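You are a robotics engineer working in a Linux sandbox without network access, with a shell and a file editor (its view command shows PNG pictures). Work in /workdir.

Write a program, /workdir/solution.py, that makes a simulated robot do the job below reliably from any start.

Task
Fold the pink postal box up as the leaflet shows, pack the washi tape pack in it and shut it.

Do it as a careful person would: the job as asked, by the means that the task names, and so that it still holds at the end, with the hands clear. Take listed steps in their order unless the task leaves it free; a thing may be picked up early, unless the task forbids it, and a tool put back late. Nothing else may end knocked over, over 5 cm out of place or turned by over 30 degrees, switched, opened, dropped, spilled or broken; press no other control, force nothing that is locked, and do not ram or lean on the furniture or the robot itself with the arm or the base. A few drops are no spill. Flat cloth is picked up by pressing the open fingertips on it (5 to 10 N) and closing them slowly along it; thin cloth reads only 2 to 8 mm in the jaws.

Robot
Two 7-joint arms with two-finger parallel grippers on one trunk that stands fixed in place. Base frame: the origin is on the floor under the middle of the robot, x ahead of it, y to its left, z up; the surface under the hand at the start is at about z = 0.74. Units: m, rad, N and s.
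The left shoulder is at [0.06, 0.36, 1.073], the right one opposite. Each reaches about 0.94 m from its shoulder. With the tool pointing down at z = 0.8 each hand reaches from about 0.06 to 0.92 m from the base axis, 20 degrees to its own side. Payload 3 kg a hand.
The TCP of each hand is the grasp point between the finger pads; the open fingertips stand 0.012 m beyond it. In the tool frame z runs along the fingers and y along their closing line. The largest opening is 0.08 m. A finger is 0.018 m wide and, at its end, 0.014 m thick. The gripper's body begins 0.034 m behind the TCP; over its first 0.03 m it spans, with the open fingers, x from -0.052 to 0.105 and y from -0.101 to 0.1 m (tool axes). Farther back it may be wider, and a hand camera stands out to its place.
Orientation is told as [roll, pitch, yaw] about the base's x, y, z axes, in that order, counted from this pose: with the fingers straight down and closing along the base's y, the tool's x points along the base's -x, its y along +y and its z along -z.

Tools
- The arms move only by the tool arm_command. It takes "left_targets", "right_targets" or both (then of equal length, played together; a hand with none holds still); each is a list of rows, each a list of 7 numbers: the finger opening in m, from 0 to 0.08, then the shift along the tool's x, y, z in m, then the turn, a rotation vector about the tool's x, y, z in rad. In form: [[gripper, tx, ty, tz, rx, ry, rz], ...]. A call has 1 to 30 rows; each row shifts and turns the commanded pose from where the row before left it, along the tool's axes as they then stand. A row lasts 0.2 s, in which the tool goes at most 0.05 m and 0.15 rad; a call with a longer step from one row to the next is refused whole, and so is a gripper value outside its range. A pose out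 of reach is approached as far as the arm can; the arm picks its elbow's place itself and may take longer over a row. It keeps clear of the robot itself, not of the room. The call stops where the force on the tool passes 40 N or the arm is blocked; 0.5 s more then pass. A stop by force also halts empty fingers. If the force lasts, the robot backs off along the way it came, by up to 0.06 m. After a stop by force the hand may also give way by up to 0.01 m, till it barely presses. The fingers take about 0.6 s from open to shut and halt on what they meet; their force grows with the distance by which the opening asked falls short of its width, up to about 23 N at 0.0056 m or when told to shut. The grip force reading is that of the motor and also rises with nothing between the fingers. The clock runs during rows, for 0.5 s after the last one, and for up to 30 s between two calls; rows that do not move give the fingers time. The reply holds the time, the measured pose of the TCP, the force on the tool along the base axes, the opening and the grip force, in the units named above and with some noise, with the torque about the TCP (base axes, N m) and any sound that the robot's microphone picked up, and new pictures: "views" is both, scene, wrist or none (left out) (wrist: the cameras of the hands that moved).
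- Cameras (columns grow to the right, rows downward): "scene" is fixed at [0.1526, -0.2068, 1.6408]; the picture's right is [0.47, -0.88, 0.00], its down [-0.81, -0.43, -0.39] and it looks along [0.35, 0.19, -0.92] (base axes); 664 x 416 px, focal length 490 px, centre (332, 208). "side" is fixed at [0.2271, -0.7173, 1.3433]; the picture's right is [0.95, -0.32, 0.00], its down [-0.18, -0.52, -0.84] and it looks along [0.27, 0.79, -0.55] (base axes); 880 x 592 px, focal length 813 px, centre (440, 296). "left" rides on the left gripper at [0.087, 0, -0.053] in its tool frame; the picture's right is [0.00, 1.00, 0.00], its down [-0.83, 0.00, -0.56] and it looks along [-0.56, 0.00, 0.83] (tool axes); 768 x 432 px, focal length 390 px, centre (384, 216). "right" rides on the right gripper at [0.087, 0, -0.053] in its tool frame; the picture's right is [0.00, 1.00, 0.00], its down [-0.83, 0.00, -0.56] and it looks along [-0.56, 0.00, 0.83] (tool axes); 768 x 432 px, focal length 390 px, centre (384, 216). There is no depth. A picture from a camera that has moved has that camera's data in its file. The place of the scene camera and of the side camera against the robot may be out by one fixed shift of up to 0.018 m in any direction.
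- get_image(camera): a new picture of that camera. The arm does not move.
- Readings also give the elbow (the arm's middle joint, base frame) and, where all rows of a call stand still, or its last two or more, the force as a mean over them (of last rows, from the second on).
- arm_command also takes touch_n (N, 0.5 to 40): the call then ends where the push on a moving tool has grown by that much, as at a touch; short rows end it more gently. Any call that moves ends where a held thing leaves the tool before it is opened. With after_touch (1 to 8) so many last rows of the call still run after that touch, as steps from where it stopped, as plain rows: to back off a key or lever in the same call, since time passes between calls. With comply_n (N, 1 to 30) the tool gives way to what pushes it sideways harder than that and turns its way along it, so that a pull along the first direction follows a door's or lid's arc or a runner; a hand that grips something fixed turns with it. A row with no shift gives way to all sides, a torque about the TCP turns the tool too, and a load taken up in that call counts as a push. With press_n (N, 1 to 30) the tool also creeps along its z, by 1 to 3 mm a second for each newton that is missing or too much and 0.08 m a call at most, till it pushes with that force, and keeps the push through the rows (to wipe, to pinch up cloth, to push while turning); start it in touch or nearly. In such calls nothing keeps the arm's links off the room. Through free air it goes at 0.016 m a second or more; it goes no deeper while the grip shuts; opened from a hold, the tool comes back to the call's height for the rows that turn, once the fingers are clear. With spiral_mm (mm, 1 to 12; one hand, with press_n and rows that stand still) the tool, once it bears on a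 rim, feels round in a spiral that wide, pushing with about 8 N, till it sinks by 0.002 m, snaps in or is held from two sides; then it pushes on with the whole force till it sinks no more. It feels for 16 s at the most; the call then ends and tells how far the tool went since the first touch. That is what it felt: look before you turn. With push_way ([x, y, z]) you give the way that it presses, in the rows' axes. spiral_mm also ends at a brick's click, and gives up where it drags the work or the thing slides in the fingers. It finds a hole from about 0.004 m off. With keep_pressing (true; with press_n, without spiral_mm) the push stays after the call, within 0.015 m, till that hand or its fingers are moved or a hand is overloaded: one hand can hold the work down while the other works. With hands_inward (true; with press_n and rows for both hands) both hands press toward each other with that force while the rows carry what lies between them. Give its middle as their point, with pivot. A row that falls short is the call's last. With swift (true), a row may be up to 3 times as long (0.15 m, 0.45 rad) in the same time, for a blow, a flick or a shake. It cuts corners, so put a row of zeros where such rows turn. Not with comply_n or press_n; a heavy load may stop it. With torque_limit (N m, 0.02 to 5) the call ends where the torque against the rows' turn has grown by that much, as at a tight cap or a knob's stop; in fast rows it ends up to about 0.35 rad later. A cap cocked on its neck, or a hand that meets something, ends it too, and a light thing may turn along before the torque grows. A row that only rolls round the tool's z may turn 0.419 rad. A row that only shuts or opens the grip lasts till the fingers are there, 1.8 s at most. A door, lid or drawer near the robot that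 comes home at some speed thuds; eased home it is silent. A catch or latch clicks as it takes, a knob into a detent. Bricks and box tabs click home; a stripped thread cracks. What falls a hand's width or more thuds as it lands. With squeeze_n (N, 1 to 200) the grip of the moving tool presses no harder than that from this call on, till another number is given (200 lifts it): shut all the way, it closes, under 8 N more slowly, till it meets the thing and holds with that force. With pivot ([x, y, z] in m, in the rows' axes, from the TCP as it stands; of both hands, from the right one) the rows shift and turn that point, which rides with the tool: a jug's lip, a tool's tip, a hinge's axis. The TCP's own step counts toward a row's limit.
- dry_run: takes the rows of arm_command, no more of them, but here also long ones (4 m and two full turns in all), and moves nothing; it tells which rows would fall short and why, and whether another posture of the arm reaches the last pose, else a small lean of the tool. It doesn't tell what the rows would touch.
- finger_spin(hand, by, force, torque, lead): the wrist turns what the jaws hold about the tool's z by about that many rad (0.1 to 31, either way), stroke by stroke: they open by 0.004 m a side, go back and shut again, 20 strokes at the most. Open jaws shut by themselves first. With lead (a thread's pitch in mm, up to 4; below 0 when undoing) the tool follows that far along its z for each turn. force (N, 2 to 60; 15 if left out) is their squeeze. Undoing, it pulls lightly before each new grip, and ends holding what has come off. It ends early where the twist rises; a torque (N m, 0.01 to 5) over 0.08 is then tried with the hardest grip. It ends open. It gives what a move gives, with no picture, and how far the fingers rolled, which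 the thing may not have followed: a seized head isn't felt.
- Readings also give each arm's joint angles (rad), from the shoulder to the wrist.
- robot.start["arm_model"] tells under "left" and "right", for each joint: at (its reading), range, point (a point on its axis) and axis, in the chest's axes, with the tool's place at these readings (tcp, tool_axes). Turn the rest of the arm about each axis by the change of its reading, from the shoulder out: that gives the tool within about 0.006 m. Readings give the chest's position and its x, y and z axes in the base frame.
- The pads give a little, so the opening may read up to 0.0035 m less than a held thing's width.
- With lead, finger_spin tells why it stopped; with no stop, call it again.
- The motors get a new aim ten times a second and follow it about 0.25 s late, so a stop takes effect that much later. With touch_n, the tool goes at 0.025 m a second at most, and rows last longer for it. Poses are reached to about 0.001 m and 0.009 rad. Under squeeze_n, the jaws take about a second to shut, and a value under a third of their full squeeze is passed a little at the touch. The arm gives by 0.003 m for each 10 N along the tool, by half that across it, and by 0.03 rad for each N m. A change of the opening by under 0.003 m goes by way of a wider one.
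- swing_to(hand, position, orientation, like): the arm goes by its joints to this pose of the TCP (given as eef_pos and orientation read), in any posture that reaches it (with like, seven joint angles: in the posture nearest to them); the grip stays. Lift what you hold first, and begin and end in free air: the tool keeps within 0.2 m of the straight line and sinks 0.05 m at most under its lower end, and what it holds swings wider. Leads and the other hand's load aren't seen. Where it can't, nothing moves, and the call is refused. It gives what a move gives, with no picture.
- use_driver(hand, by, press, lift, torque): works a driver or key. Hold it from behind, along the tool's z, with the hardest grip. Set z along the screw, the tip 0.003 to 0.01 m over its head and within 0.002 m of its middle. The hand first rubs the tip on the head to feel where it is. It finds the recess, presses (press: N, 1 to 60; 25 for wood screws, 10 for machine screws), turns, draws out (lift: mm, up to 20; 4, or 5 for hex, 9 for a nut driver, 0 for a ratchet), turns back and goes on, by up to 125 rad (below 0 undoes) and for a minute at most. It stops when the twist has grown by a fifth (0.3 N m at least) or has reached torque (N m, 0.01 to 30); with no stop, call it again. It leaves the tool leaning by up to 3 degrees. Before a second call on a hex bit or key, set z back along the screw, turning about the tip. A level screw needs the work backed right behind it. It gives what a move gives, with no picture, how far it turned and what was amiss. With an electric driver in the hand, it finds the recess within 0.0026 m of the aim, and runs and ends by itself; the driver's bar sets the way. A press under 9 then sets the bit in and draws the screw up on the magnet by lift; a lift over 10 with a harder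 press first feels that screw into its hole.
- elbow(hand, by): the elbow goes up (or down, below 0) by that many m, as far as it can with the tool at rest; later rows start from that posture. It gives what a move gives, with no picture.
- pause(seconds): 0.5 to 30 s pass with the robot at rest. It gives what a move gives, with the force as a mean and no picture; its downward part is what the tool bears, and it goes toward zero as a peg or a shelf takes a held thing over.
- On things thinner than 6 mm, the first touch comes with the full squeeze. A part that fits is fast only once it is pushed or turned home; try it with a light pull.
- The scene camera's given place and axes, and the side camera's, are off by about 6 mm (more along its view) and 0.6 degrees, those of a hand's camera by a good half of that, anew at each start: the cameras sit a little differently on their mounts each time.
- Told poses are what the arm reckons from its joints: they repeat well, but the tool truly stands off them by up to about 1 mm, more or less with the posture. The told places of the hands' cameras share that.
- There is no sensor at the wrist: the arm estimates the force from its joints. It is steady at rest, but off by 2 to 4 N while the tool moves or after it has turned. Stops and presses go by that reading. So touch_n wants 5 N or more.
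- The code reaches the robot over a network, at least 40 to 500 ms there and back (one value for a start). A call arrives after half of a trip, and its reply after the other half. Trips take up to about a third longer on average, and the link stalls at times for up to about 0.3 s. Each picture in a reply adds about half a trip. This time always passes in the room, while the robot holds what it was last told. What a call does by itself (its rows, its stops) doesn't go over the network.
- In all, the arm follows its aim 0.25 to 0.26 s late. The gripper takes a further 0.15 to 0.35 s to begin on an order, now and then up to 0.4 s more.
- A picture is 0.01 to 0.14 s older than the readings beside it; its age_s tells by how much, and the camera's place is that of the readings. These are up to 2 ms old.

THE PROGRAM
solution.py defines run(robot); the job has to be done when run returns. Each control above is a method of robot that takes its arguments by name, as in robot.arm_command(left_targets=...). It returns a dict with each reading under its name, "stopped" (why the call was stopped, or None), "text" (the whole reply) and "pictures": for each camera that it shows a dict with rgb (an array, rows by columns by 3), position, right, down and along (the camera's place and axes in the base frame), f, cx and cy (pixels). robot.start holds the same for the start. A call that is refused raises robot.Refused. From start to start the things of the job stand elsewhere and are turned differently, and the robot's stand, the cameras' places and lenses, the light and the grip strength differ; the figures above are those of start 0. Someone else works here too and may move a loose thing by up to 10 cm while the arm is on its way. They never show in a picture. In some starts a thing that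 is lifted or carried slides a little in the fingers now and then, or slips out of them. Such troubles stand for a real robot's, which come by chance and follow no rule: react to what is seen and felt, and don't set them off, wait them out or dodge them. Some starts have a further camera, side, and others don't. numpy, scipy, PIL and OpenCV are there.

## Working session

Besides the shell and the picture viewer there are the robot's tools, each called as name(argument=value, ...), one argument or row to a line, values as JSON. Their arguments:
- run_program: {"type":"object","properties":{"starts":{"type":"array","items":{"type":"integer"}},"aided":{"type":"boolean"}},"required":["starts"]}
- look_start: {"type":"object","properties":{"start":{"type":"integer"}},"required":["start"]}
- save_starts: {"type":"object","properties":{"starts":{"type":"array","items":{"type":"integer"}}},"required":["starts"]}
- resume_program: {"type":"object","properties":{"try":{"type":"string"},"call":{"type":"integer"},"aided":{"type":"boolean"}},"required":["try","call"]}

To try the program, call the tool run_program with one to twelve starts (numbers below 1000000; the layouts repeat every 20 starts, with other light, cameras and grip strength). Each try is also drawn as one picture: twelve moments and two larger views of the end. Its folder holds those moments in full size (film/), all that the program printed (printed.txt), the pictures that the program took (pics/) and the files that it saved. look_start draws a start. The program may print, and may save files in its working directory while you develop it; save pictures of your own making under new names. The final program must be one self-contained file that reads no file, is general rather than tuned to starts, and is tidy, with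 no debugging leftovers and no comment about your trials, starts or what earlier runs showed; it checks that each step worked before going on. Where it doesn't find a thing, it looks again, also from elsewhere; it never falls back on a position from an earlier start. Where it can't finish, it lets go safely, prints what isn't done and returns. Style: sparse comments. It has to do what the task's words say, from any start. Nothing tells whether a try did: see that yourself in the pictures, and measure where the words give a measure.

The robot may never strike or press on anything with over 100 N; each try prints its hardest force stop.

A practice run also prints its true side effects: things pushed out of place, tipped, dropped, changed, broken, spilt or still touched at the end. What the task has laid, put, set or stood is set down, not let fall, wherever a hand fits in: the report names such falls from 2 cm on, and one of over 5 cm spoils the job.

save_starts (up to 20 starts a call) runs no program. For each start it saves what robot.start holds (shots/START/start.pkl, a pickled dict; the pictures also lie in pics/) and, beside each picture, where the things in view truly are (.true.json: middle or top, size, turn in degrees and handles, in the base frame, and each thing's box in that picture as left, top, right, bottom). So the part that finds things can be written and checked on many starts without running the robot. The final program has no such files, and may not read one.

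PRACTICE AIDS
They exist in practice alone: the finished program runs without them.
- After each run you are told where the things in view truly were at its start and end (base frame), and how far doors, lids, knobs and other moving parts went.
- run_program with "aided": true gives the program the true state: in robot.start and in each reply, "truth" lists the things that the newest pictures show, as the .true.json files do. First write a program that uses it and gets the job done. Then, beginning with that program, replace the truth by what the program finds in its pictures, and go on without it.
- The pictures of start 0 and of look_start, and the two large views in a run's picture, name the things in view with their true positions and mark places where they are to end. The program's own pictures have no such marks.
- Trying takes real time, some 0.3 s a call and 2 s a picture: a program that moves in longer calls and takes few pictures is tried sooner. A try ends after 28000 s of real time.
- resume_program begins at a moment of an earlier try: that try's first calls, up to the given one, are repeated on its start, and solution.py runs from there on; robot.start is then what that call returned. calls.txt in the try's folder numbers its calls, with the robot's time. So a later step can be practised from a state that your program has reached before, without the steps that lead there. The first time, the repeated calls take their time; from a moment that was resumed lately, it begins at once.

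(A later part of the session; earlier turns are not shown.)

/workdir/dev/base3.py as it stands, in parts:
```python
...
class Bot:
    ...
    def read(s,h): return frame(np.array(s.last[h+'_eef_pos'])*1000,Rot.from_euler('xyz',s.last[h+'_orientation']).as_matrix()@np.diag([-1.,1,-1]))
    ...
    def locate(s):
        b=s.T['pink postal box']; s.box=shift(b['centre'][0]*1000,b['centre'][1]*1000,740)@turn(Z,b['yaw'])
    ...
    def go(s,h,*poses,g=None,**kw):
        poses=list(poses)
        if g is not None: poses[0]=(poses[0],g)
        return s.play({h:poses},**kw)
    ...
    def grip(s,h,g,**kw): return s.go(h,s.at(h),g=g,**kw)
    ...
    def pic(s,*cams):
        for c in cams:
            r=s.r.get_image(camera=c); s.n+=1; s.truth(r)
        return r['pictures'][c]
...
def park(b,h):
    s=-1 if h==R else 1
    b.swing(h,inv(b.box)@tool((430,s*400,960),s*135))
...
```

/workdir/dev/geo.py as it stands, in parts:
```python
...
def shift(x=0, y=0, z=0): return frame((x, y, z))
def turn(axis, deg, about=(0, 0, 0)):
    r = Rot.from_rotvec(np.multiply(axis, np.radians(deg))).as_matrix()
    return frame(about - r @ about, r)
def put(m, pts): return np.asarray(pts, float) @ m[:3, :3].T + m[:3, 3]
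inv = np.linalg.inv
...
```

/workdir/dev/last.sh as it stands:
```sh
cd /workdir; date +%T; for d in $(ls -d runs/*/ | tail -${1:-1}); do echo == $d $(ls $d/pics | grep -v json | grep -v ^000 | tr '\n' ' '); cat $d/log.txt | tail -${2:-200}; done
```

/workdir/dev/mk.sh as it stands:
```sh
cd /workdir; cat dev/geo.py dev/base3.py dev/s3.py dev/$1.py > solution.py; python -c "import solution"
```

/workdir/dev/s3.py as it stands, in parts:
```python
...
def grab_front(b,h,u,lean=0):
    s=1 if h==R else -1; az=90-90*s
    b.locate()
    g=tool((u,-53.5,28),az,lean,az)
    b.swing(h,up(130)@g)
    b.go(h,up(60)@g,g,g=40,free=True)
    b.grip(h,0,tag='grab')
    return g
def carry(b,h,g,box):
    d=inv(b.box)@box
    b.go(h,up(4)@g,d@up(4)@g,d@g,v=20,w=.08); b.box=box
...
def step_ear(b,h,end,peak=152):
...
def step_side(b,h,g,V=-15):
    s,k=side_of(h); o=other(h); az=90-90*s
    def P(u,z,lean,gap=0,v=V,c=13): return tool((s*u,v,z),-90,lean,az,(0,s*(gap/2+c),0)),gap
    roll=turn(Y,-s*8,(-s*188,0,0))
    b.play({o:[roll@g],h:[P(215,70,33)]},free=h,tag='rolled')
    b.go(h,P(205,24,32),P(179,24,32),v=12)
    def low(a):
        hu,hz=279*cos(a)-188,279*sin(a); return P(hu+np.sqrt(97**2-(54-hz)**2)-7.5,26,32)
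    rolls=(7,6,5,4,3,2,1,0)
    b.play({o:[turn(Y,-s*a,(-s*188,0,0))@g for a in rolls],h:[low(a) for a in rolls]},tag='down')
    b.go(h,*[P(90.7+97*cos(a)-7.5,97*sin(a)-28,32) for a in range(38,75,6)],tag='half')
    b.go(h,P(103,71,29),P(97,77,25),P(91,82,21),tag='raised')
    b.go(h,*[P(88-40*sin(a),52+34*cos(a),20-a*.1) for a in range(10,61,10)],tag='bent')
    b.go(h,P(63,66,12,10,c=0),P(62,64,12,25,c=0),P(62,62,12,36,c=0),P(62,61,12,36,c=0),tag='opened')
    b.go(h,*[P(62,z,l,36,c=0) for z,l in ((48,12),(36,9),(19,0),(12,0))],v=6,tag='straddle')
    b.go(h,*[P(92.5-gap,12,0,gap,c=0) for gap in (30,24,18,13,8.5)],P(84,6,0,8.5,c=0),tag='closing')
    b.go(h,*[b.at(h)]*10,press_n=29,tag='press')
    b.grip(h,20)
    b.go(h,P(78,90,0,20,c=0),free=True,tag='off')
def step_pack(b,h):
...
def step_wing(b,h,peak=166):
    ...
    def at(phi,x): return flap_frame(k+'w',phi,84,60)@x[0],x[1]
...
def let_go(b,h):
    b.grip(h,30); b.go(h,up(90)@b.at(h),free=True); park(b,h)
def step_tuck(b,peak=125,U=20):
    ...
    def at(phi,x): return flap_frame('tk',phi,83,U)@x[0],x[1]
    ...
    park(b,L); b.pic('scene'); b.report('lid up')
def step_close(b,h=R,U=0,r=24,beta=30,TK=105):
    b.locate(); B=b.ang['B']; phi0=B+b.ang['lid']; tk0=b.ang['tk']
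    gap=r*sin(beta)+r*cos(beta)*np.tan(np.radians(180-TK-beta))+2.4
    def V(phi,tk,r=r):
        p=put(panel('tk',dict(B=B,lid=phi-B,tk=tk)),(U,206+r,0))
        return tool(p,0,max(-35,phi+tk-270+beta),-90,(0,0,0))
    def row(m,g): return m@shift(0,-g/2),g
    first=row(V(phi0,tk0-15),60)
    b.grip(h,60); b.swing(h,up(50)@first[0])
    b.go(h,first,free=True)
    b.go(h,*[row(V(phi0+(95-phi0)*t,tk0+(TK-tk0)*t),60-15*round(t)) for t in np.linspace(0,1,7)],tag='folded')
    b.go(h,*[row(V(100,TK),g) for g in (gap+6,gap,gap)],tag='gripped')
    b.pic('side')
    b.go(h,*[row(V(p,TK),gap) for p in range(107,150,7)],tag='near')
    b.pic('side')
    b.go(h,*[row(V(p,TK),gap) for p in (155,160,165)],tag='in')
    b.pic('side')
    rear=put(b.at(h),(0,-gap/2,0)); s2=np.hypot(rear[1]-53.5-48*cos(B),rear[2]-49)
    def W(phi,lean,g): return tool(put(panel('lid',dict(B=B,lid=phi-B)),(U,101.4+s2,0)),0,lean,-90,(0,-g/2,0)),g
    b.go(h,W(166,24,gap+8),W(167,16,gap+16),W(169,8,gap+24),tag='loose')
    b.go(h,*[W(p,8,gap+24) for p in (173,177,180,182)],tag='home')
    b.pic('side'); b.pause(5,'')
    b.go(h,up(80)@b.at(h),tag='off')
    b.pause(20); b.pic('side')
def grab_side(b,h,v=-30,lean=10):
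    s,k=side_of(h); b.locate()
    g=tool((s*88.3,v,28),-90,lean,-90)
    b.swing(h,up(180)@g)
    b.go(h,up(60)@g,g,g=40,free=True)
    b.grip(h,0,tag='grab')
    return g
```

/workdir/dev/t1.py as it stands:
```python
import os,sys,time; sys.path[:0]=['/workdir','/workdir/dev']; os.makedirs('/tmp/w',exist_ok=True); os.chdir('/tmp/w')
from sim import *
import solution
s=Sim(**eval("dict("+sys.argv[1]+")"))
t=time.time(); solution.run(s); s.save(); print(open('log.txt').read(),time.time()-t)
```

resume_program(
  try="039_start16",
  call=155,
  aided=true,
)

```text
start 16: the program ran to its end; ended at 385 s after 37 calls; force stops 2, the hardest at 47 N; side effects: post box left front ear is still touched; post box lid is still touched; post box flap is still touched; post box left inner is still touched; picture: runs/040_start16/film.png
truly, at the start (base frame, m): pink postal box middle [0.359, -0.101, 0.741], turned -94.0 degrees; washi tape pack middle [0.578, 0.098, 0.75], turned 55.0 degrees; pink postal box inside top [0.363, -0.101, 0.742], turned -94.0 degrees; pink postal box right back ear middle [0.427, -0.218, 0.741], turned to 0.0 degrees (shut 90.0, open 0.0); pink postal box right lid wing middle [0.507, -0.212, 0.741], turned to 0.0 degrees (shut 90.0, open 0.0); leaflet middle [0.784, -0.115, 0.873], turned -90.0 degrees; pink postal box right inner wall middle [0.347, -0.267, 0.741], turned to 0.0 degrees (shut 90.0, open 0.0); pink postal box right wall top middle [0.349, -0.242, 0.741], turned to 0.0 degrees (shut 90.0, open 0.0); letter peg middle [0.475, -0.5, 0.767], turned -90.0 degrees; pink postal box left lid wing middle [0.522, -0.013, 0.741], turned to 0.0 degrees (shut 90.0, open 0.0); pink postal box right outer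 wall middle [0.351, -0.215, 0.741], turned to 0.0 degrees (shut 90.0, open 0.0); letter peg middle [0.42, -0.5, 0.767], turned -90.0 degrees; letter peg middle [0.53, -0.5, 0.767], turned -90.0 degrees; letter rack middle [0.475, -0.5, 0.75], turned -90.0 degrees; pink postal box lid middle [0.513, -0.112, 0.741], turned to -0.0 degrees (shut 90.0, open 0.0); pink postal box back wall middle [0.437, -0.106, 0.741], turned to -0.0 degrees (shut 90.0, open 0.0)
truly, at the end (base frame, m): pink postal box middle [0.381, -0.057, 0.741], turned -77.0 degrees; washi tape pack middle [0.568, 0.104, 0.75], turned 57.0 degrees; pink postal box inside top [0.385, -0.057, 0.742], turned -77.0 degrees; pink postal box left front ear middle [0.333, 0.019, 0.763], turned to 98.4 degrees (shut 90.0, open 0.0); pink postal box left inner wall middle [0.356, 0.052, 0.757], turned to 7.7 degrees (shut 90.0, open 0.0); pink postal box right lid wing middle [0.478, -0.117, 0.838], turned to 101.1 degrees (shut 90.0, open 0.0); pink postal box left outer wall middle [0.356, 0.055, 0.744], turned to 7.3 degrees (shut 90.0, open 0.0); pink postal box tuck flap middle [0.507, -0.029, 0.88], turned to 49.7 degrees (shut 90.0, open 0.0); pink postal box left back ear middle [0.391, 0.033, 0.763], turned to 95.9 degrees (shut 90.0, open 0.0); pink postal box lid middle [0.47, -0.037, 0.824], turned to -49.8 degrees (shut 90.0, open 0.0); pink postal box front wall middle [0.329, -0.069, 0.765], turned to 91.6 degrees (shut 90.0, open 0.0); pink postal box back wall middle [0.432, -0.046, 0.765], turned to 91.6 degrees (shut 90.0, open 0.0); pink postal box left lid wing middle [0.443, 0.039, 0.838], turned to 97.3 degrees (shut 90.0, open 0.0); pink postal box right back ear middle [0.43,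 -0.137, 0.763], turned to 89.5 degrees (shut 90.0, open 0.0); pink postal box right wall top middle [0.401, -0.144, 0.789], turned to 87.9 degrees (shut 90.0, open 0.0); pink postal box right inner wall middle [0.4, -0.141, 0.766], turned to 91.2 degrees (shut 90.0, open 0.0)
truly, parts that move: pink postal box right back ear turns from 90 (shut) to 0 (open) degrees: 0 at the start, 0 to 89.5 on the way, 89.5 at the end; pink postal box right lid wing turns from 90 (shut) to 0 (open) degrees: 0 at the start, -7.7 to 172 on the way, 101.1 at the end; pink postal box right inner wall turns from 90 (shut) to 0 (open) degrees: 0 at the start, 0 to 91.2 on the way, 91.2 at the end; pink postal box right wall top turns from 90 (shut) to 0 (open) degrees: 0 at the start, 0 to 88.2 on the way, 87.9 at the end; pink postal box left lid wing turns from 90 (shut) to 0 (open) degrees: 0 at the start, -1.3 to 166.1 on the way, 97.3 at the end; pink postal box right outer wall turns from 90 (shut) to 0 (open) degrees: 0 at the start, 0 to 89.4 on the way, 89.4 at the end; pink postal box lid turns from 90 (shut) to 0 (open) degrees: -0 at the start, -107.3 to -0 on the way, -49.8 at the end; pink postal box back wall turns from 90 (shut) to 0 (open) degrees: -0 at the start, -0 to 91.6 on the way, 91.6 at the end
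```

```bash
cd /workdir && sh dev/last.sh | grep -v ^swing | cut -c1-250
```

```text
01:53:22
== runs/040_start16/ 194_scene.png 199_scene.png 212_side.png 221_scene.png 232_side.png 233_scene.png
[9:324] grab r[54 -53 28] e[0.1 0.3 0 ] F[0 1 -1] g1.9 |box[-1 -1 1] 0/0 F=90 B=91 lfe=87 lbe=88 rfe=90 rbe=90 lO=50 rO=89 rT=88 rI=91 lid=-70 rw=101
[13:335] at wing l[-104 119 55] e[0.2 0.1 -0.5] F[1 -2 -1] g28.9 |box[0 -1 1] 0/0 lid=-79
[14:338] STOP hooked l[-94 113 81] e[0 0 0] F[-1 -1 0] g4.9 |box[0 -1 1] 0/0 lw=67 !!stopped in row 8 (left hand): the held thing left the tool; the commanded pose is now the measured one
[15:338] hooked l[-95 113 81] e[-1.1 -0.2 -1.2] F[-0 0 -1] g5.3 |box[-1 -1 1] 1/0
[16:340] poke l[-66 121 70] e[-1.8 0.2 -1.7] F[-1 -2 -2] g18.5 |box[0 0 1] 0/0 B=89 lid=-90 lw=108
[17:342] over l[-45 119 36] e[-0.9 0.6 -1 ] F[-0 -1 -1] g18.4 |box[-1 -0 1] 0/0 lid=-107 lw=166
[20:350] back l[-81 104 97] e[-0.6 -0.5 -0.5] F[2 1 -2] g18.2 |box[-2 -1 1] 1/0 lid=-70 lw=98
[21:351] off l[-81 104 156] e[-0.5 -0.1 -0.6] F[0 -1 -3] g18.2 |box[-2 -1 1] 1/0
[29:370] grab l[-88 -30 28] e[0.2 0 -0.1] F[1 -1 -1] g1.5 |box[-9 10 1] 8/0 lfe=98 lO=2 lI=9
[33:380] at tuck r[20 186 70] e[-0.3 -0.3 0.4] F[0 1 -2] g28.9 |box[-14 16 1] 12/0 lfe=102 lbe=92 lO=5 lid=-73
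[34:382] hooked r[21 163 115] e[0.7 1.8 3 ] F[4 8 4] g6.0 |box[-16 16 1] 13/0 B=92 lbe=95 lO=7 lid=-54 tk=59
[35:385] STOP poke r[27 135 112] e[0 0 0] F[1 5 1] g37.7 |box[-13 3 1] 8/0 F=92 lfe=99 lid=-51 tk=40 !!stopped in row 6 (right hand): the force on the tool passed its limit at 40 N (the readings are from after the stop); the commande
```

View /workdir/runs/040_start16/film.png

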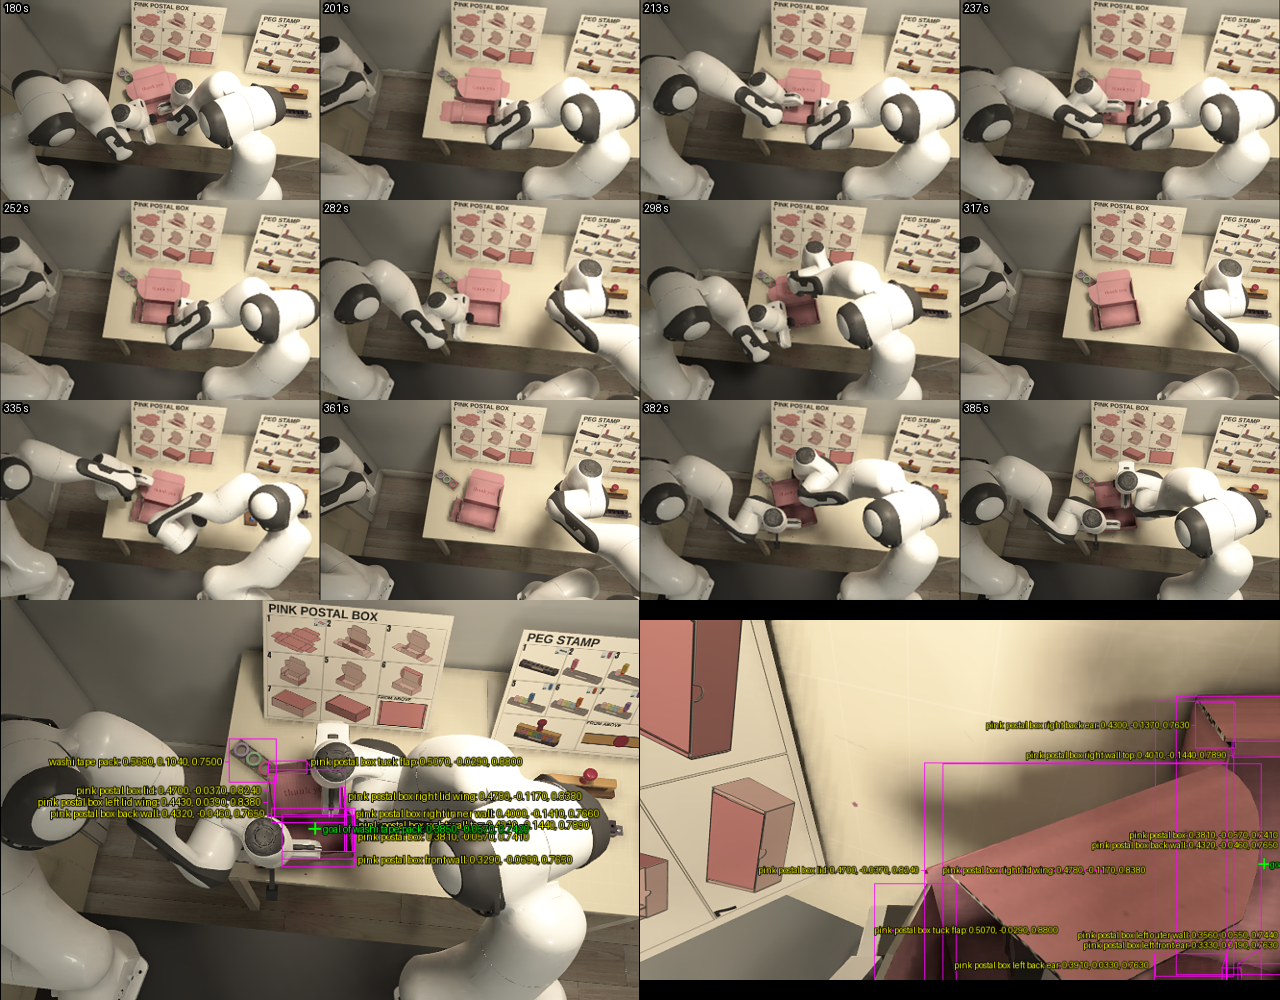

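```bash
cd /workdir && ls runs/040_start16 runs/040_start16/film; sed -n '115,135p' runs/040_start16/calls.txt | tr '\n' ';'; echo; sed -n '115,135p' runs/039_start16/calls.txt | tr '\n' ';'
```

```text
runs/040_start16:
calls.txt
film
film.png
joints.txt
log.txt
pics
printed.txt
solution.py

runs/040_start16/film:
00_180s.png
01_201s.png
02_213s.png
03_237s.png
04_252s.png
05_282s.png
06_298s.png
07_317s.png
08_335s.png
09_361s.png
10_382s.png
11_385s.png
115 232.4 s arm_command;116 234.4 s arm_command;117 235.6 s arm_command;118 237.4 s arm_command;119 238.8 s arm_command;120 240.6 s arm_command;121 242.4 s arm_command;122 243.2 s arm_command;123 245.8 s arm_command;124 248.3 s arm_command;125 249.5 s arm_command;126 252.2 s swing_to;127 253.4 s arm_command;128 255.4 s arm_command;129 260.2 s swing_to;130 260.3 s get_image;131 262.0 s arm_command;132 265.4 s swing_to;133 266.8 s arm_command;134 268.5 s arm_command;135 270.6 s arm_command;
115 232.5 s arm_command;116 234.5 s arm_command;117 235.8 s arm_command;118 237.6 s arm_command;119 239.0 s arm_command;120 241.6 s arm_command;121 243.6 s arm_command;122 244.4 s arm_command;123 247.0 s arm_command;124 248.8 s arm_command;125 250.0 s arm_command;126 252.7 s swing_to;127 253.9 s arm_command;128 255.9 s arm_command;129 260.8 s swing_to;130 260.8 s get_image;131 262.5 s arm_command;132 265.9 s swing_to;133 267.3 s arm_command;134 269.2 s arm_command;135 270.6 s arm_command;
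```

```bash
cd /workdir && cat > dev/e42.py <<'E'
import os
def job(b):
    b.pic('scene'); b.locate()
    step_close(b,**eval('dict('+os.environ.get('P','')+')'))
E
sh dev/mk.sh e42; cat > dev/up.txt <<'E'
box=(500,-70,-55),pack=(500,-70,-55,12.2),latched='rl',ang=dict(F=(89,84),lfe=89,lbe=89,rfe=89,rbe=89,rO=(90,51),rT=(90,50),rI=(90,66),lO=(90,51),lT=(90,50),lI=(90,66),B=(89,92),lid=(0,0),tk=(67,67),lw=(97,97),rw=(97,97))
E
for p in "TK=115" "TK=112,r=28,beta=25"; do P=$p python dev/t1.py "k=140,$(cat dev/up.txt)" | grep -v ^swing | cut -c1-250; done
```

```text
[4:4] STOP r[ 3 58 183] e[0 0 0] F[0 -0 0] g60.0 |box[-0 1 1] 1/0 F=88 B=89 lfe=90 lbe=89 rfe=90 rbe=89 lO=90 lT=90 lI=90 rO=90 rT=90 rI=90 lw=97 rw=97 tk=67 !!stopped left: force limit {LBODY:Rl7=112 RL7:Lbody=112 ARMGAP=-22}
 0.6804659366607666
[4:4] STOP r[ 2 56 185] e[0 0 0] F[0 -0 0] g60.0 |box[-0 1 1] 1/0 F=88 B=89 lfe=90 lbe=89 rfe=90 rbe=89 lO=90 lT=90 lI=90 rO=90 rT=90 rI=90 lw=97 rw=97 tk=67 !!stopped left: force limit {LBODY:Rl7=61 RL7:Lbody=61 ARMGAP=-20}
 0.6741626262664795
```

View /workdir/pics/s.png

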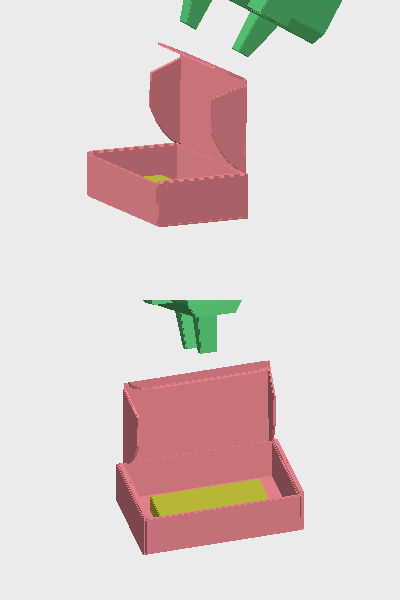

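```bash
cd /workdir && sed -i 's/b.locate()$/b.locate(); park(b,L)/' dev/e42.py && sh dev/mk.sh e42; for p in "TK=115" "TK=112,r=28,beta=25"; do P=$p python dev/t1.py "k=140,$(cat dev/up.txt)" | grep -v ^swing | cut -c1-250; done
```

```text
[6:7] folded r[-0 43 131] e[-0.2 -0.1 0.7] F[-2 -1 3] g45.3 |box[-1 5 1] 1/0 F=88 B=91 lfe=90 lbe=89 rfe=90 rbe=89 lO=90 lT=90 lI=90 rO=90 rT=90 rI=90 lid=6 lw=97 rw=97 tk=110 {Rf:tk=4}
[7:8] gripped r[-0 29 133] e[-0.2 0 0.4] F[-1 0 2] g29.8 |box[-1 3 1] 0/0 lid=10 {Rf:tk=4 Rf:lid=5}
[9:10] near r[-0 -26 85] e[-0.1 -0.1 0.3] F[-1 -0 2] g29.7 |box[-1 3 1] 0/0 lid=58 {Rf:lid=3 Rf:tk=4}
[11:11] in r[-0 -32 64] e[-0 0 2.8] F[-0 0 13] g29.0 |box[-1 4 1] 0/0 lid=72 {Rf:lid=2 Rf:tk=3}
[13:12] loose r[-0 -49 62] e[-0.2 -0 0.5] F[1 0 1] g53.0 |box[-1 4 1] 0/0 F=79 lid=78 tk=91 {Rf:tk=2 Rf:lid=2}
[14:13] home r[-0 -51 44] e[-0.2 -0.1 0.4] F[-1 -0 2] g52.9 |box[-1 4 1] 0/0 lid=91 tk=88 {Rf:lid=2}
[17:19] off r[ 0 -51 123] e[0 0 -0] F[0 0 0] g53.0 |box[-1 4 1] 0/0 lid=53 tk=75 {Rf:lid=1}
[18:39] pause |box[-1 4 1] 0/0
 4.070866107940674
[6:7] folded r[-0 38 129] e[-0.2 -0.1 0.6] F[2 -0 3] g45.2 |box[-1 4 1] 1/0 F=88 B=91 lfe=90 lbe=89 rfe=90 rbe=89 lO=90 lT=90 lI=90 rO=90 rT=90 rI=90 lid=5 lw=97 rw=97 tk=108 {Rf:tk=3}
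[7:8] gripped r[-0 28 128] e[-0.2 0 0.5] F[-1 -0 2] g38.5 |box[-1 2 1] 0/0 lid=9 {Rf:tk=3 Rf:lid=5}
[9:10] near r[-0 -23 81] e[-0.3 -0.2 0.5] F[-2 -1 3] g38.6 |box[-1 3 1] 0/0 lid=58 {Rf:lid=4 Rf:tk=3}
[11:11] in r[-0 -29 63] e[-0.2 -0.6 4.5] F[-1 -3 20] g37.7 |box[-1 3 1] 0/0 lid=71 tk=107 {Rf:lid=5 Rf:tk=3}
[13:12] loose r[-0 -44 59] e[-0.3 -0 0.6] F[-3 -1 4] g61.9 |box[-2 -1 1] 0/0 F=79 lid=77 tk=91 {Rf:tk=2 Rf:lid=3}
[14:13] home r[-0 -46 44] e[-0.3 -0.1 0.5] F[-2 -0 3] g61.9 |box[-2 -1 1] 0/0 lid=91 tk=88 {Rf:lid=2}
[17:19] off r[ 0 -46 123] e[0 0 -0] F[0 0 0] g61.9 |box[-2 -1 1] 0/0 lid=53 tk=75 {Rf:lid=2}
[18:39] pause |box[-2 -1 1] 0/0
 4.261828422546387
```

View /workdir/pics/s.png

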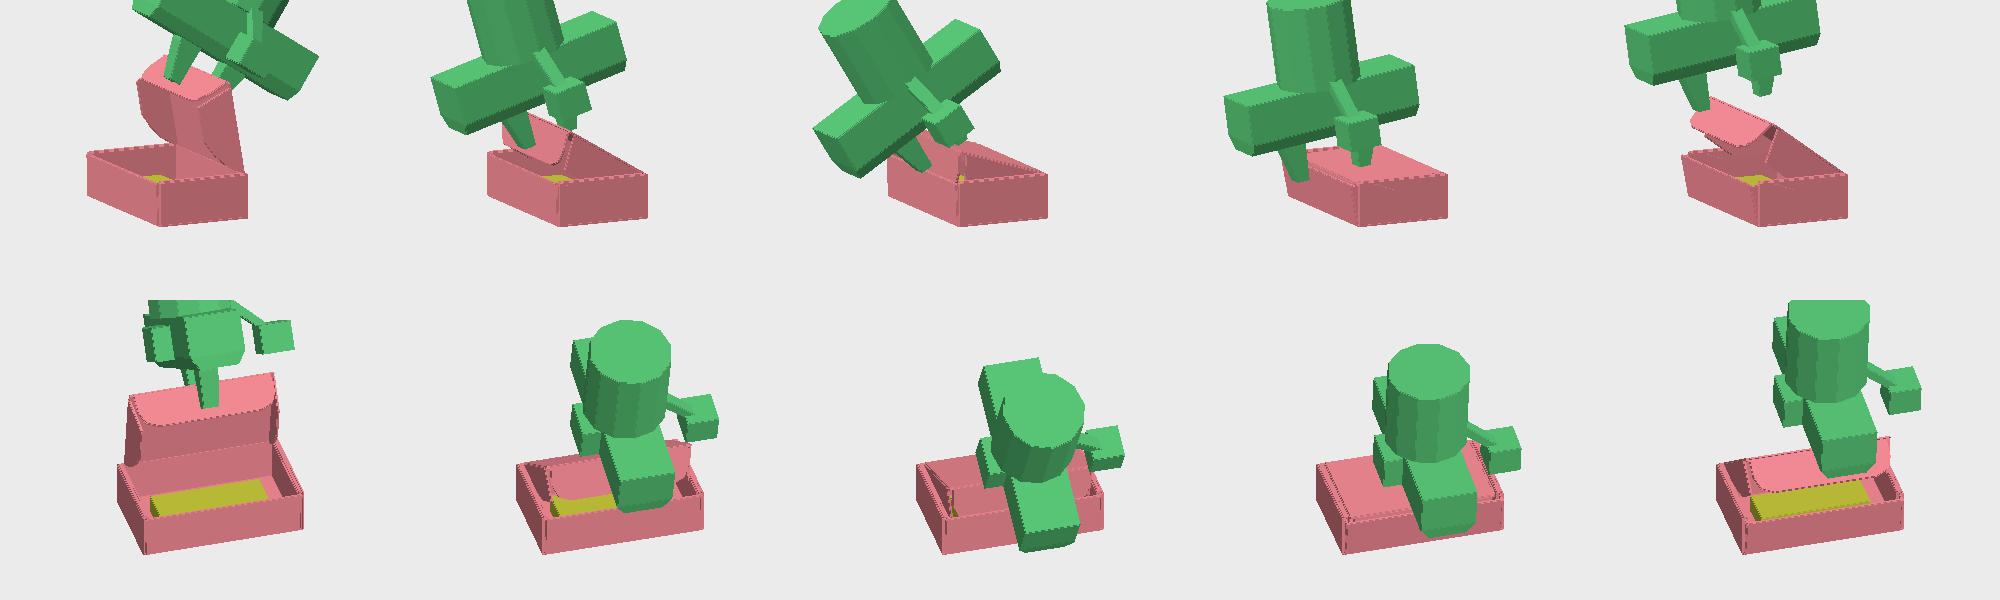

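```bash
cd /workdir && sed -i 's/r=24,beta=30,TK=105/r=22,beta=30,TK=115/; s/for p in (155,160,165)/for p in (155,160,164)/' dev/s3.py && cat > dev/e41.py <<'E'
def job(b):
    b.pic('scene'); b.locate()
    park(b,R)
    let_go(b,L)
    b.pic('scene')
    g=grab_front(b,R,55,22)
    carry(b,R,g,shift(410,-80,740)@turn(Z,-90))
    step_ear(b,L,'b'); step_ear(b,L,'f')
    step_side(b,L,g)
    park(b,L); let_go(b,R)
    for k in range(3):
        step_pack(b,L); park(b,L); b.pic('scene')
        if np.linalg.norm(put(inv(b.box),np.array(b.T['washi tape pack']['centre'])*1000))<30: break
    g=grab_front(b,R,55,22)
    carry(b,R,g,shift(400,-70,740)@turn(Z,-100))
    step_wing(b,L)
    park(b,L); let_go(b,R); b.pic('scene')
    g=grab_front(b,L,-55,22)
    carry(b,L,g,shift(400,-70,740)@turn(Z,-75))
    step_wing(b,R)
    park(b,R); let_go(b,L); b.pic('scene')
    g=grab_side(b,L)
    carry(b,L,g,shift(380,-70,740)@turn(Z,-85))
    step_tuck(b)
    g=grab_side(b,R)
    carry(b,R,g,shift(500,-70,740)@turn(Z,-55)); let_go(b,R); b.pic('scene')
    step_close(b)
E
sh dev/mk.sh e41
```

```text
(no output)
```

resume_program(
  try="037_start16",
  call=89,
  aided=true,
)

```text
start 16: the program ran to its end; ended at 370 s after 96 calls; force stops 1, the hardest at 40 N; side effects: post box left inner is still touched; picture: runs/041_start16/film.png
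truly, at the start (base frame, m): pink postal box middle [0.359, -0.101, 0.741], turned -94.0 degrees; washi tape pack middle [0.578, 0.098, 0.75], turned 55.0 degrees; pink postal box inside top [0.363, -0.101, 0.742], turned -94.0 degrees; pink postal box right back ear middle [0.427, -0.218, 0.741], turned to 0.0 degrees (shut 90.0, open 0.0); pink postal box right lid wing middle [0.507, -0.212, 0.741], turned to 0.0 degrees (shut 90.0, open 0.0); leaflet middle [0.784, -0.115, 0.873], turned -90.0 degrees; pink postal box right inner wall middle [0.347, -0.267, 0.741], turned to 0.0 degrees (shut 90.0, open 0.0); pink postal box right wall top middle [0.349, -0.242, 0.741], turned to 0.0 degrees (shut 90.0, open 0.0); letter peg middle [0.475, -0.5, 0.767], turned -90.0 degrees; pink postal box left lid wing middle [0.522, -0.013, 0.741], turned to 0.0 degrees (shut 90.0, open 0.0); pink postal box right outer wall middle [0.351, -0.215, 0.741], turned to 0.0 degrees (shut 90.0, open 0.0); letter peg middle [0.42, -0.5, 0.767], turned -90.0 degrees; letter peg middle [0.53, -0.5, 0.767], turned -90.0 degrees; letter rack middle [0.475, -0.5, 0.75], turned -90.0 degrees; pink postal box lid middle [0.513, -0.112, 0.741], turned to -0.0 degrees (shut 90.0, open 0.0); pink postal box back wall middle [0.437, -0.106, 0.741], turned to -0.0 degrees (shut 90.0, open 0.0)
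truly, at the end (base frame, m): pink postal box middle [0.404, -0.074, 0.741], turned -73.0 degrees; washi tape pack middle [0.402, -0.084, 0.752], turned 109.0 degrees; pink postal box inside top [0.408, -0.073, 0.742], turned -73.0 degrees; pink postal box left front ear middle [0.348, 0.003, 0.764], turned to 85.6 degrees (shut 90.0, open 0.0); pink postal box left inner wall middle [0.372, 0.029, 0.784], turned to 64.1 degrees (shut 90.0, open 0.0); pink postal box left outer wall middle [0.371, 0.031, 0.756], turned to 37.0 degrees (shut 90.0, open 0.0); pink postal box left back ear middle [0.407, 0.02, 0.764], turned to 88.0 degrees (shut 90.0, open 0.0); pink postal box front wall middle [0.353, -0.09, 0.765], turned to 89.7 degrees (shut 90.0, open 0.0); pink postal box back wall middle [0.455, -0.058, 0.765], turned to 88.7 degrees (shut 90.0, open 0.0); pink postal box left lid wing middle [0.475, 0.033, 0.824], turned to 95.9 degrees (shut 90.0, open 0.0); pink postal box lid middle [0.503, -0.043, 0.807], turned to -68.2 degrees (shut 90.0, open 0.0); pink postal box right inner wall middle [0.429, -0.156, 0.766], turned to 91.1 degrees (shut 90.0, open 0.0); pink postal box right wall top middle [0.43, -0.159, 0.789], turned to 88.0 degrees (shut 90.0, open 0.0); pink postal box right outer wall middle [0.431, -0.161, 0.765], turned to 89.4 degrees (shut 90.0, open 0.0); pink postal box right back ear middle [0.46, -0.149, 0.764], turned to 89.4 degrees (shut 90.0, open 0.0); pink postal box right lid wing middle [0.523, -0.12, 0.824], turned to 100.8 degrees (shut 90.0, open 0.0)
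truly, parts that move: pink postal box right back ear turns from 90 (shut) to 0 (open) degrees: 0 at the start, 0 to 89.5 on the way, 89.4 at the end; pink postal box right lid wing turns from 90 (shut) to 0 (open) degrees: 0 at the start, -7.7 to 171.8 on the way, 100.8 at the end; pink postal box right inner wall turns from 90 (shut) to 0 (open) degrees: 0 at the start, 0 to 91.1 on the way, 91.1 at the end; pink postal box right wall top turns from 90 (shut) to 0 (open) degrees: 0 at the start, 0 to 88.2 on the way, 88 at the end; pink postal box left lid wing turns from 90 (shut) to 0 (open) degrees: 0 at the start, -1.6 to 163.8 on the way, 95.9 at the end; pink postal box right outer wall turns from 90 (shut) to 0 (open) degrees: 0 at the start, 0 to 89.4 on the way, 89.4 at the end; pink postal box lid turns from 90 (shut) to 0 (open) degrees: -0 at the start, -109 to -0 on the way, -68.2 at the end; pink postal box back wall turns from 90 (shut) to 0 (open) degrees: -0 at the start, -0 to 91.6 on the way, 88.7 at the end
```

```bash
cd /workdir && sh dev/last.sh | grep -v ^swing | tail -n +12 | cut -c1-200
```

```text
[27:234] half l[-121 -15 59] e[-0.2 -0.2 0.5] F[-1 -3 -2] g0.0 |box[0 -1 1] -0/0 lfe=89 lO=71 lT=6 lI=4
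[28:235] raised l[-103 -15 77] e[-0.1 -0.3 -0 ] F[-0 -0 -1] g0.0 |box[0 -1 1] -0/0 lO=88
[29:237] bent l[-66 -15 66] e[-0.3 0.1 0.6] F[-1 -0 1] g0.0 |box[0 -1 1] -0/0 lO=90 lT=52 lI=12
[30:238] opened l[-80 -15 57] e[0 -0.1 -0.4] F[1 -1 1] g35.9 |box[-1 -1 1] -0/0 lO=85 lT=70
[31:241] straddle l[-80 -15 12] e[-0.2 -0.2 -0.1] F[1 -1 0] g35.9 |box[-1 -1 1] -0/0 lO=89 lT=100 lI=49
[32:243] closing l[-87 -14 8] e[0.8 0.7 1.7] F[2 -1 4] g9.2 |box[-1 -1 1] -0/0 lT=74 lI=102
[33:246] press l[-87 -14 5] e[0 0 0] F[-5 -4 28] g9.2 |box[0 -1 1] -0/0
[35:248] off l[-89 -15 78] e[-0 -0 -0] F[-0 -0 -4] g19.9 |box[0 -1 1] -0/0
[44:267] pack l[-178 168 10] e[-0.2 0 0.1] F[-1 -1 -1] g43.2 |box[0 -1 1] -0/0 lid=-69
[48:272] set l[-1 -0 12] e[-0.6 0.8 0.1] F[-0 -3 2] g43.2 |box[-5 1 1] -2/0 lO=87 lT=64 lI=79 lid=-78
[50:274] packed l[-1 -1 122] e[-0.7 -0 -0.3] F[0 -2 -2] g50.2 |box[-6 1 1] -3/0 lO=51 lT=51 lI=61 lid=-70
[55:284] grab r[55 -54 28] e[0.2 -0.1 0.1] F[1 3 -1] g1.9 |box[0 -1 1] -0/0
[59:294] at wing l[-104 119 55] e[-0.3 0.8 -0.2] F[0 -0 -0] g28.2 |box[0 -1 1] 0/0 lid=-80
[60:296] STOP hooked l[-94 113 83] e[0 0 0] F[0 -1 -1] g4.6 |box[1 -1 1] 0/0 lid=-83 lw=66 !!stopped in row 8 (left hand): the held thing left the tool; the commanded pose is now the measured one
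[61:297] hooked l[-94 114 83] e[-0.3 0.9 0.2] F[0 -0 0] g4.8 |box[0 -1 1] 0/0
[62:298] poke l[-65 121 71] e[-0.6 0.3 -1.2] F[-2 -1 -1] g18.0 |box[2 1 1] -1/0 lfe=87 lid=-91 lw=102
[63:300] over l[-44 119 37] e[-0.3 0.7 -0.5] F[-1 -1 -0] g17.9 |box[1 0 1] -1/0 lid=-109 lw=164
[66:308] back l[-80 105 97] e[0.2 0.2 -0.5] F[1 -1 -2] g17.7 |box[1 -1 1] 0/0 lid=-70 lw=96
[67:309] off l[-80 105 156] e[0 0.2 -0.6] F[0 0 -2] g17.7 |box[1 0 1] 0/0
[75:327] grab l[-56 -54 28] e[-0.4 0 -0.1] F[1 -2 -0] g1.9 |box[1 -2 1] 0/0 lO=43
[79:338] at wing r[105 118 56] e[0.4 0.1 0.1] F[0 -0 -2] g29.1 |box[2 -1 1] 0/0 lid=-78 rw=-5
[80:341] STOP hooked r[93 113 83] e[0 0 0] F[2 -0 0] g5.4 |box[2 -1 1] 0/0 B=89 rw=70 !!stopped in row 8 (right hand): the held thing left the tool; the commanded pose is now the measured one
[81:342] hooked r[94 112 83] e[0 -0.2 0.3] F[1 -0 0] g5.4 |box[3 -1 1] 0/0
[82:343] poke r[65 120 71] e[0.7 -0.5 -0.5] F[1 -0 -0] g18.7 |box[2 0 1] 1/0 lid=-88 rw=115
[83:345] over r[44 118 37] e[0.4 -0.3 -0.4] F[0 1 2] g18.5 |box[3 -1 1] 0/0 lid=-105 rw=172
[86:353] back r[80 105 98] e[-0.1 0.1 -0.1] F[-0 1 -0] g18.4 |box[3 -1 1] 0/0 lid=-70 rw=101
[87:354] off r[80 104 157] e[0.2 -0.1 -0.4] F[0 1 -1] g18.4 |box[3 -1 1] 0/0
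[94:369] STOP l[-87 -31 44] e[0 0 0] F[2 -1 -0] g43.7 |box[2 4 1] 2/0 lfe=86 lO=36 lI=64 lid=-68 !!stopped in row 6 (left hand): the force on the tool passed its limit at 40 N (the readings are from a
```

```bash
cd /workdir && python - <<'E'
s=open('dev/s3.py').read()
old=s[s.index("    b.go(h,*[P(92.5-gap,12,0,gap,c=0)"):s.index("    b.grip(h,20)\n")]
new="""    b.go(h,*[P(92.5-gap,12,0,gap,c=0) for gap in (30,24,18,13,7.3,7.3,7.3)],tag='closing')
    b.go(h,P(85,7,0,7.3,c=0))
    for k in range(3):
        if 'click' in b.go(h,*[b.at(h)]*10,press_n=29,tag='press',keep_pressing=True)['text']: break
        if 'click' in b.go(h,*[b.at(h)]*8,g=0,press_n=29,tag='shut')['text']: break
        b.grip(h,12); b.go(h,P(80,8,0,12,c=0),*[P(85,8,0,7,c=0)]*3)
    else: raise Stop
"""
s=s.replace(old,new)
open('dev/s3.py','w').write(s)
E
sh dev/mk.sh e41
```

```text
(no output)
```

resume_program(
  try="037_start16",
  call=89,
  aided=true,
)

```text
start 16: the program ran to its end; ended at 241 s after 33 calls; force stops 1, the hardest at 49 N; side effects: post box front is still touched; post box left roll is still touched; post box left inner is still touched; picture: runs/042_start16/film.png
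truly, at the start (base frame, m): pink postal box middle [0.359, -0.101, 0.741], turned -94.0 degrees; washi tape pack middle [0.578, 0.098, 0.75], turned 55.0 degrees; pink postal box inside top [0.363, -0.101, 0.742], turned -94.0 degrees; pink postal box right back ear middle [0.427, -0.218, 0.741], turned to 0.0 degrees (shut 90.0, open 0.0); pink postal box right lid wing middle [0.507, -0.212, 0.741], turned to 0.0 degrees (shut 90.0, open 0.0); leaflet middle [0.784, -0.115, 0.873], turned -90.0 degrees; pink postal box right inner wall middle [0.347, -0.267, 0.741], turned to 0.0 degrees (shut 90.0, open 0.0); pink postal box right wall top middle [0.349, -0.242, 0.741], turned to 0.0 degrees (shut 90.0, open 0.0); letter peg middle [0.475, -0.5, 0.767], turned -90.0 degrees; pink postal box left lid wing middle [0.522, -0.013, 0.741], turned to 0.0 degrees (shut 90.0, open 0.0); pink postal box right outer wall middle [0.351, -0.215, 0.741], turned to 0.0 degrees (shut 90.0, open 0.0); letter peg middle [0.42, -0.5, 0.767], turned -90.0 degrees; letter peg middle [0.53, -0.5, 0.767], turned -90.0 degrees; letter rack middle [0.475, -0.5, 0.75], turned -90.0 degrees; pink postal box lid middle [0.513, -0.112, 0.741], turned to -0.0 degrees (shut 90.0, open 0.0); pink postal box back wall middle [0.437, -0.106, 0.741], turned to -0.0 degrees (shut 90.0, open 0.0)
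truly, at the end (base frame, m): pink postal box middle [0.41, -0.08, 0.741], turned -90.0 degrees; washi tape pack middle [0.578, 0.098, 0.75], turned 55.0 degrees; pink postal box inside top [0.414, -0.08, 0.742], turned -90.0 degrees; pink postal box left inner wall middle [0.41, -0.007, 0.792], turned to 2.7 degrees (shut 90.0, open 0.0); pink postal box left outer wall middle [0.41, 0.016, 0.765], turned to 78.7 degrees (shut 90.0, open 0.0); pink postal box left front ear middle [0.379, 0.009, 0.763], turned to 88.9 degrees (shut 90.0, open 0.0); pink postal box right inner wall middle [0.409, -0.166, 0.766], turned to 91.0 degrees (shut 90.0, open 0.0); pink postal box right wall top middle [0.409, -0.168, 0.79], turned to 88.2 degrees (shut 90.0, open 0.0); pink postal box front wall middle [0.356, -0.08, 0.765], turned to 89.9 degrees (shut 90.0, open 0.0); pink postal box right outer wall middle [0.409, -0.171, 0.766], turned to 89.4 degrees (shut 90.0, open 0.0); pink postal box right back ear middle [0.439, -0.168, 0.763], turned to 89.5 degrees (shut 90.0, open 0.0); pink postal box back wall middle [0.462, -0.08, 0.765], turned to 91.6 degrees (shut 90.0, open 0.0); pink postal box left lid wing middle [0.513, 0.02, 0.809], turned to -2.2 degrees (shut 90.0, open 0.0); pink postal box lid middle [0.51, -0.08, 0.809], turned to -69.3 degrees (shut 90.0, open 0.0); pink postal box right lid wing middle [0.513, -0.18, 0.808], turned to -7.7 degrees (shut 90.0, open 0.0); pink postal box tuck flap middle [0.578, -0.08, 0.837], turned to -0.0 degrees (shut 90.0, open 0.0)
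truly, parts that move: pink postal box right back ear turns from 90 (shut) to 0 (open) degrees: 0 at the start, 0 to 89.5 on the way, 89.5 at the end; pink postal box right lid wing turns from 90 (shut) to 0 (open) degrees: 0 at the start, -7.7 to 0 on the way, -7.7 at the end; pink postal box right inner wall turns from 90 (shut) to 0 (open) degrees: 0 at the start, 0 to 91 on the way, 91 at the end; pink postal box right wall top turns from 90 (shut) to 0 (open) degrees: 0 at the start, 0 to 88.2 on the way, 88.2 at the end; pink postal box left lid wing turns from 90 (shut) to 0 (open) degrees: 0 at the start, -2.3 to 0 on the way, -2.2 at the end; pink postal box right outer wall turns from 90 (shut) to 0 (open) degrees: 0 at the start, 0 to 89.4 on the way, 89.4 at the end; pink postal box lid turns from 90 (shut) to 0 (open) degrees: -0 at the start, -69.3 to -0 on the way, -69.3 at the end; pink postal box back wall turns from 90 (shut) to 0 (open) degrees: -0 at the start, -0 to 91.6 on the way, 91.6 at the end
```

```bash
cd /workdir && sh dev/last.sh | grep -v ^swing | tail -n +16 | grep -v -E "wing|hooked|\] (back|over)" | cut -c1-200
```

```text
[31:240] STOP straddle l[-80 -14 52] e[0 0 0] F[-1 -2 6] g35.9 |box[0 0 1] -0/0 lO=78 lT=91 lI=3 !!stopped in row 6 (left hand): the force on the tool passed its limit at 49 N (the readings are from a
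```

```bash
cd /workdir && sh dev/last.sh | grep -v ^swing | tail -n 7 | cut -c1-200; ls runs/042_start16/pics | tail -4
```

```text
[24:228] rolled r[61 -54 46] e[0.4 -0.5 0.2] F[1 1 -2] g1.9 l[-225 -15 63] e[0.7 -0.4 0 ] F[0 -2 -1] g0.0 |box[2 -1 27] -0/8
[26:232] down r[56 -53 28] e[0.6 0.2 0.3] F[0 -0 6] g1.9 l[-176 -15 19] e[-0.5 0.3 0.4] F[-1 -0 -1] g0.0 |box[0 0 2] -0/1 lO=23 lT=12 lI=11
[27:234] half l[-122 -15 58] e[-0.6 -0.1 -0.2] F[-1 -1 -0] g0.0 |box[0 -1 2] -0/0 lfe=89 lO=72 lT=5 lI=4
[28:236] raised l[-104 -15 77] e[-1.1 0.4 -0 ] F[0 1 -3] g0.0 |box[-1 -1 2] -0/1 lO=88
[29:237] bent l[-67 -15 66] e[-0.8 0 0.5] F[-1 -1 1] g0.0 |box[-1 -1 1] -0/0 lO=90 lT=52 lI=12
[30:239] opened l[-80 -15 57] e[-0.5 -0.1 0.1] F[1 -1 2] g35.9 |box[-1 -1 1] -0/0 lO=82 lT=72
[31:240] STOP straddle l[-80 -14 52] e[0 0 0] F[-1 -2 6] g35.9 |box[0 0 1] -0/0 lO=78 lT=91 lI=3 !!stopped in row 6 (left hand): the force on the tool passed its limit at 49 N (the readings are from a
153_side.json
153_side.png
154_scene.json
154_scene.png
```

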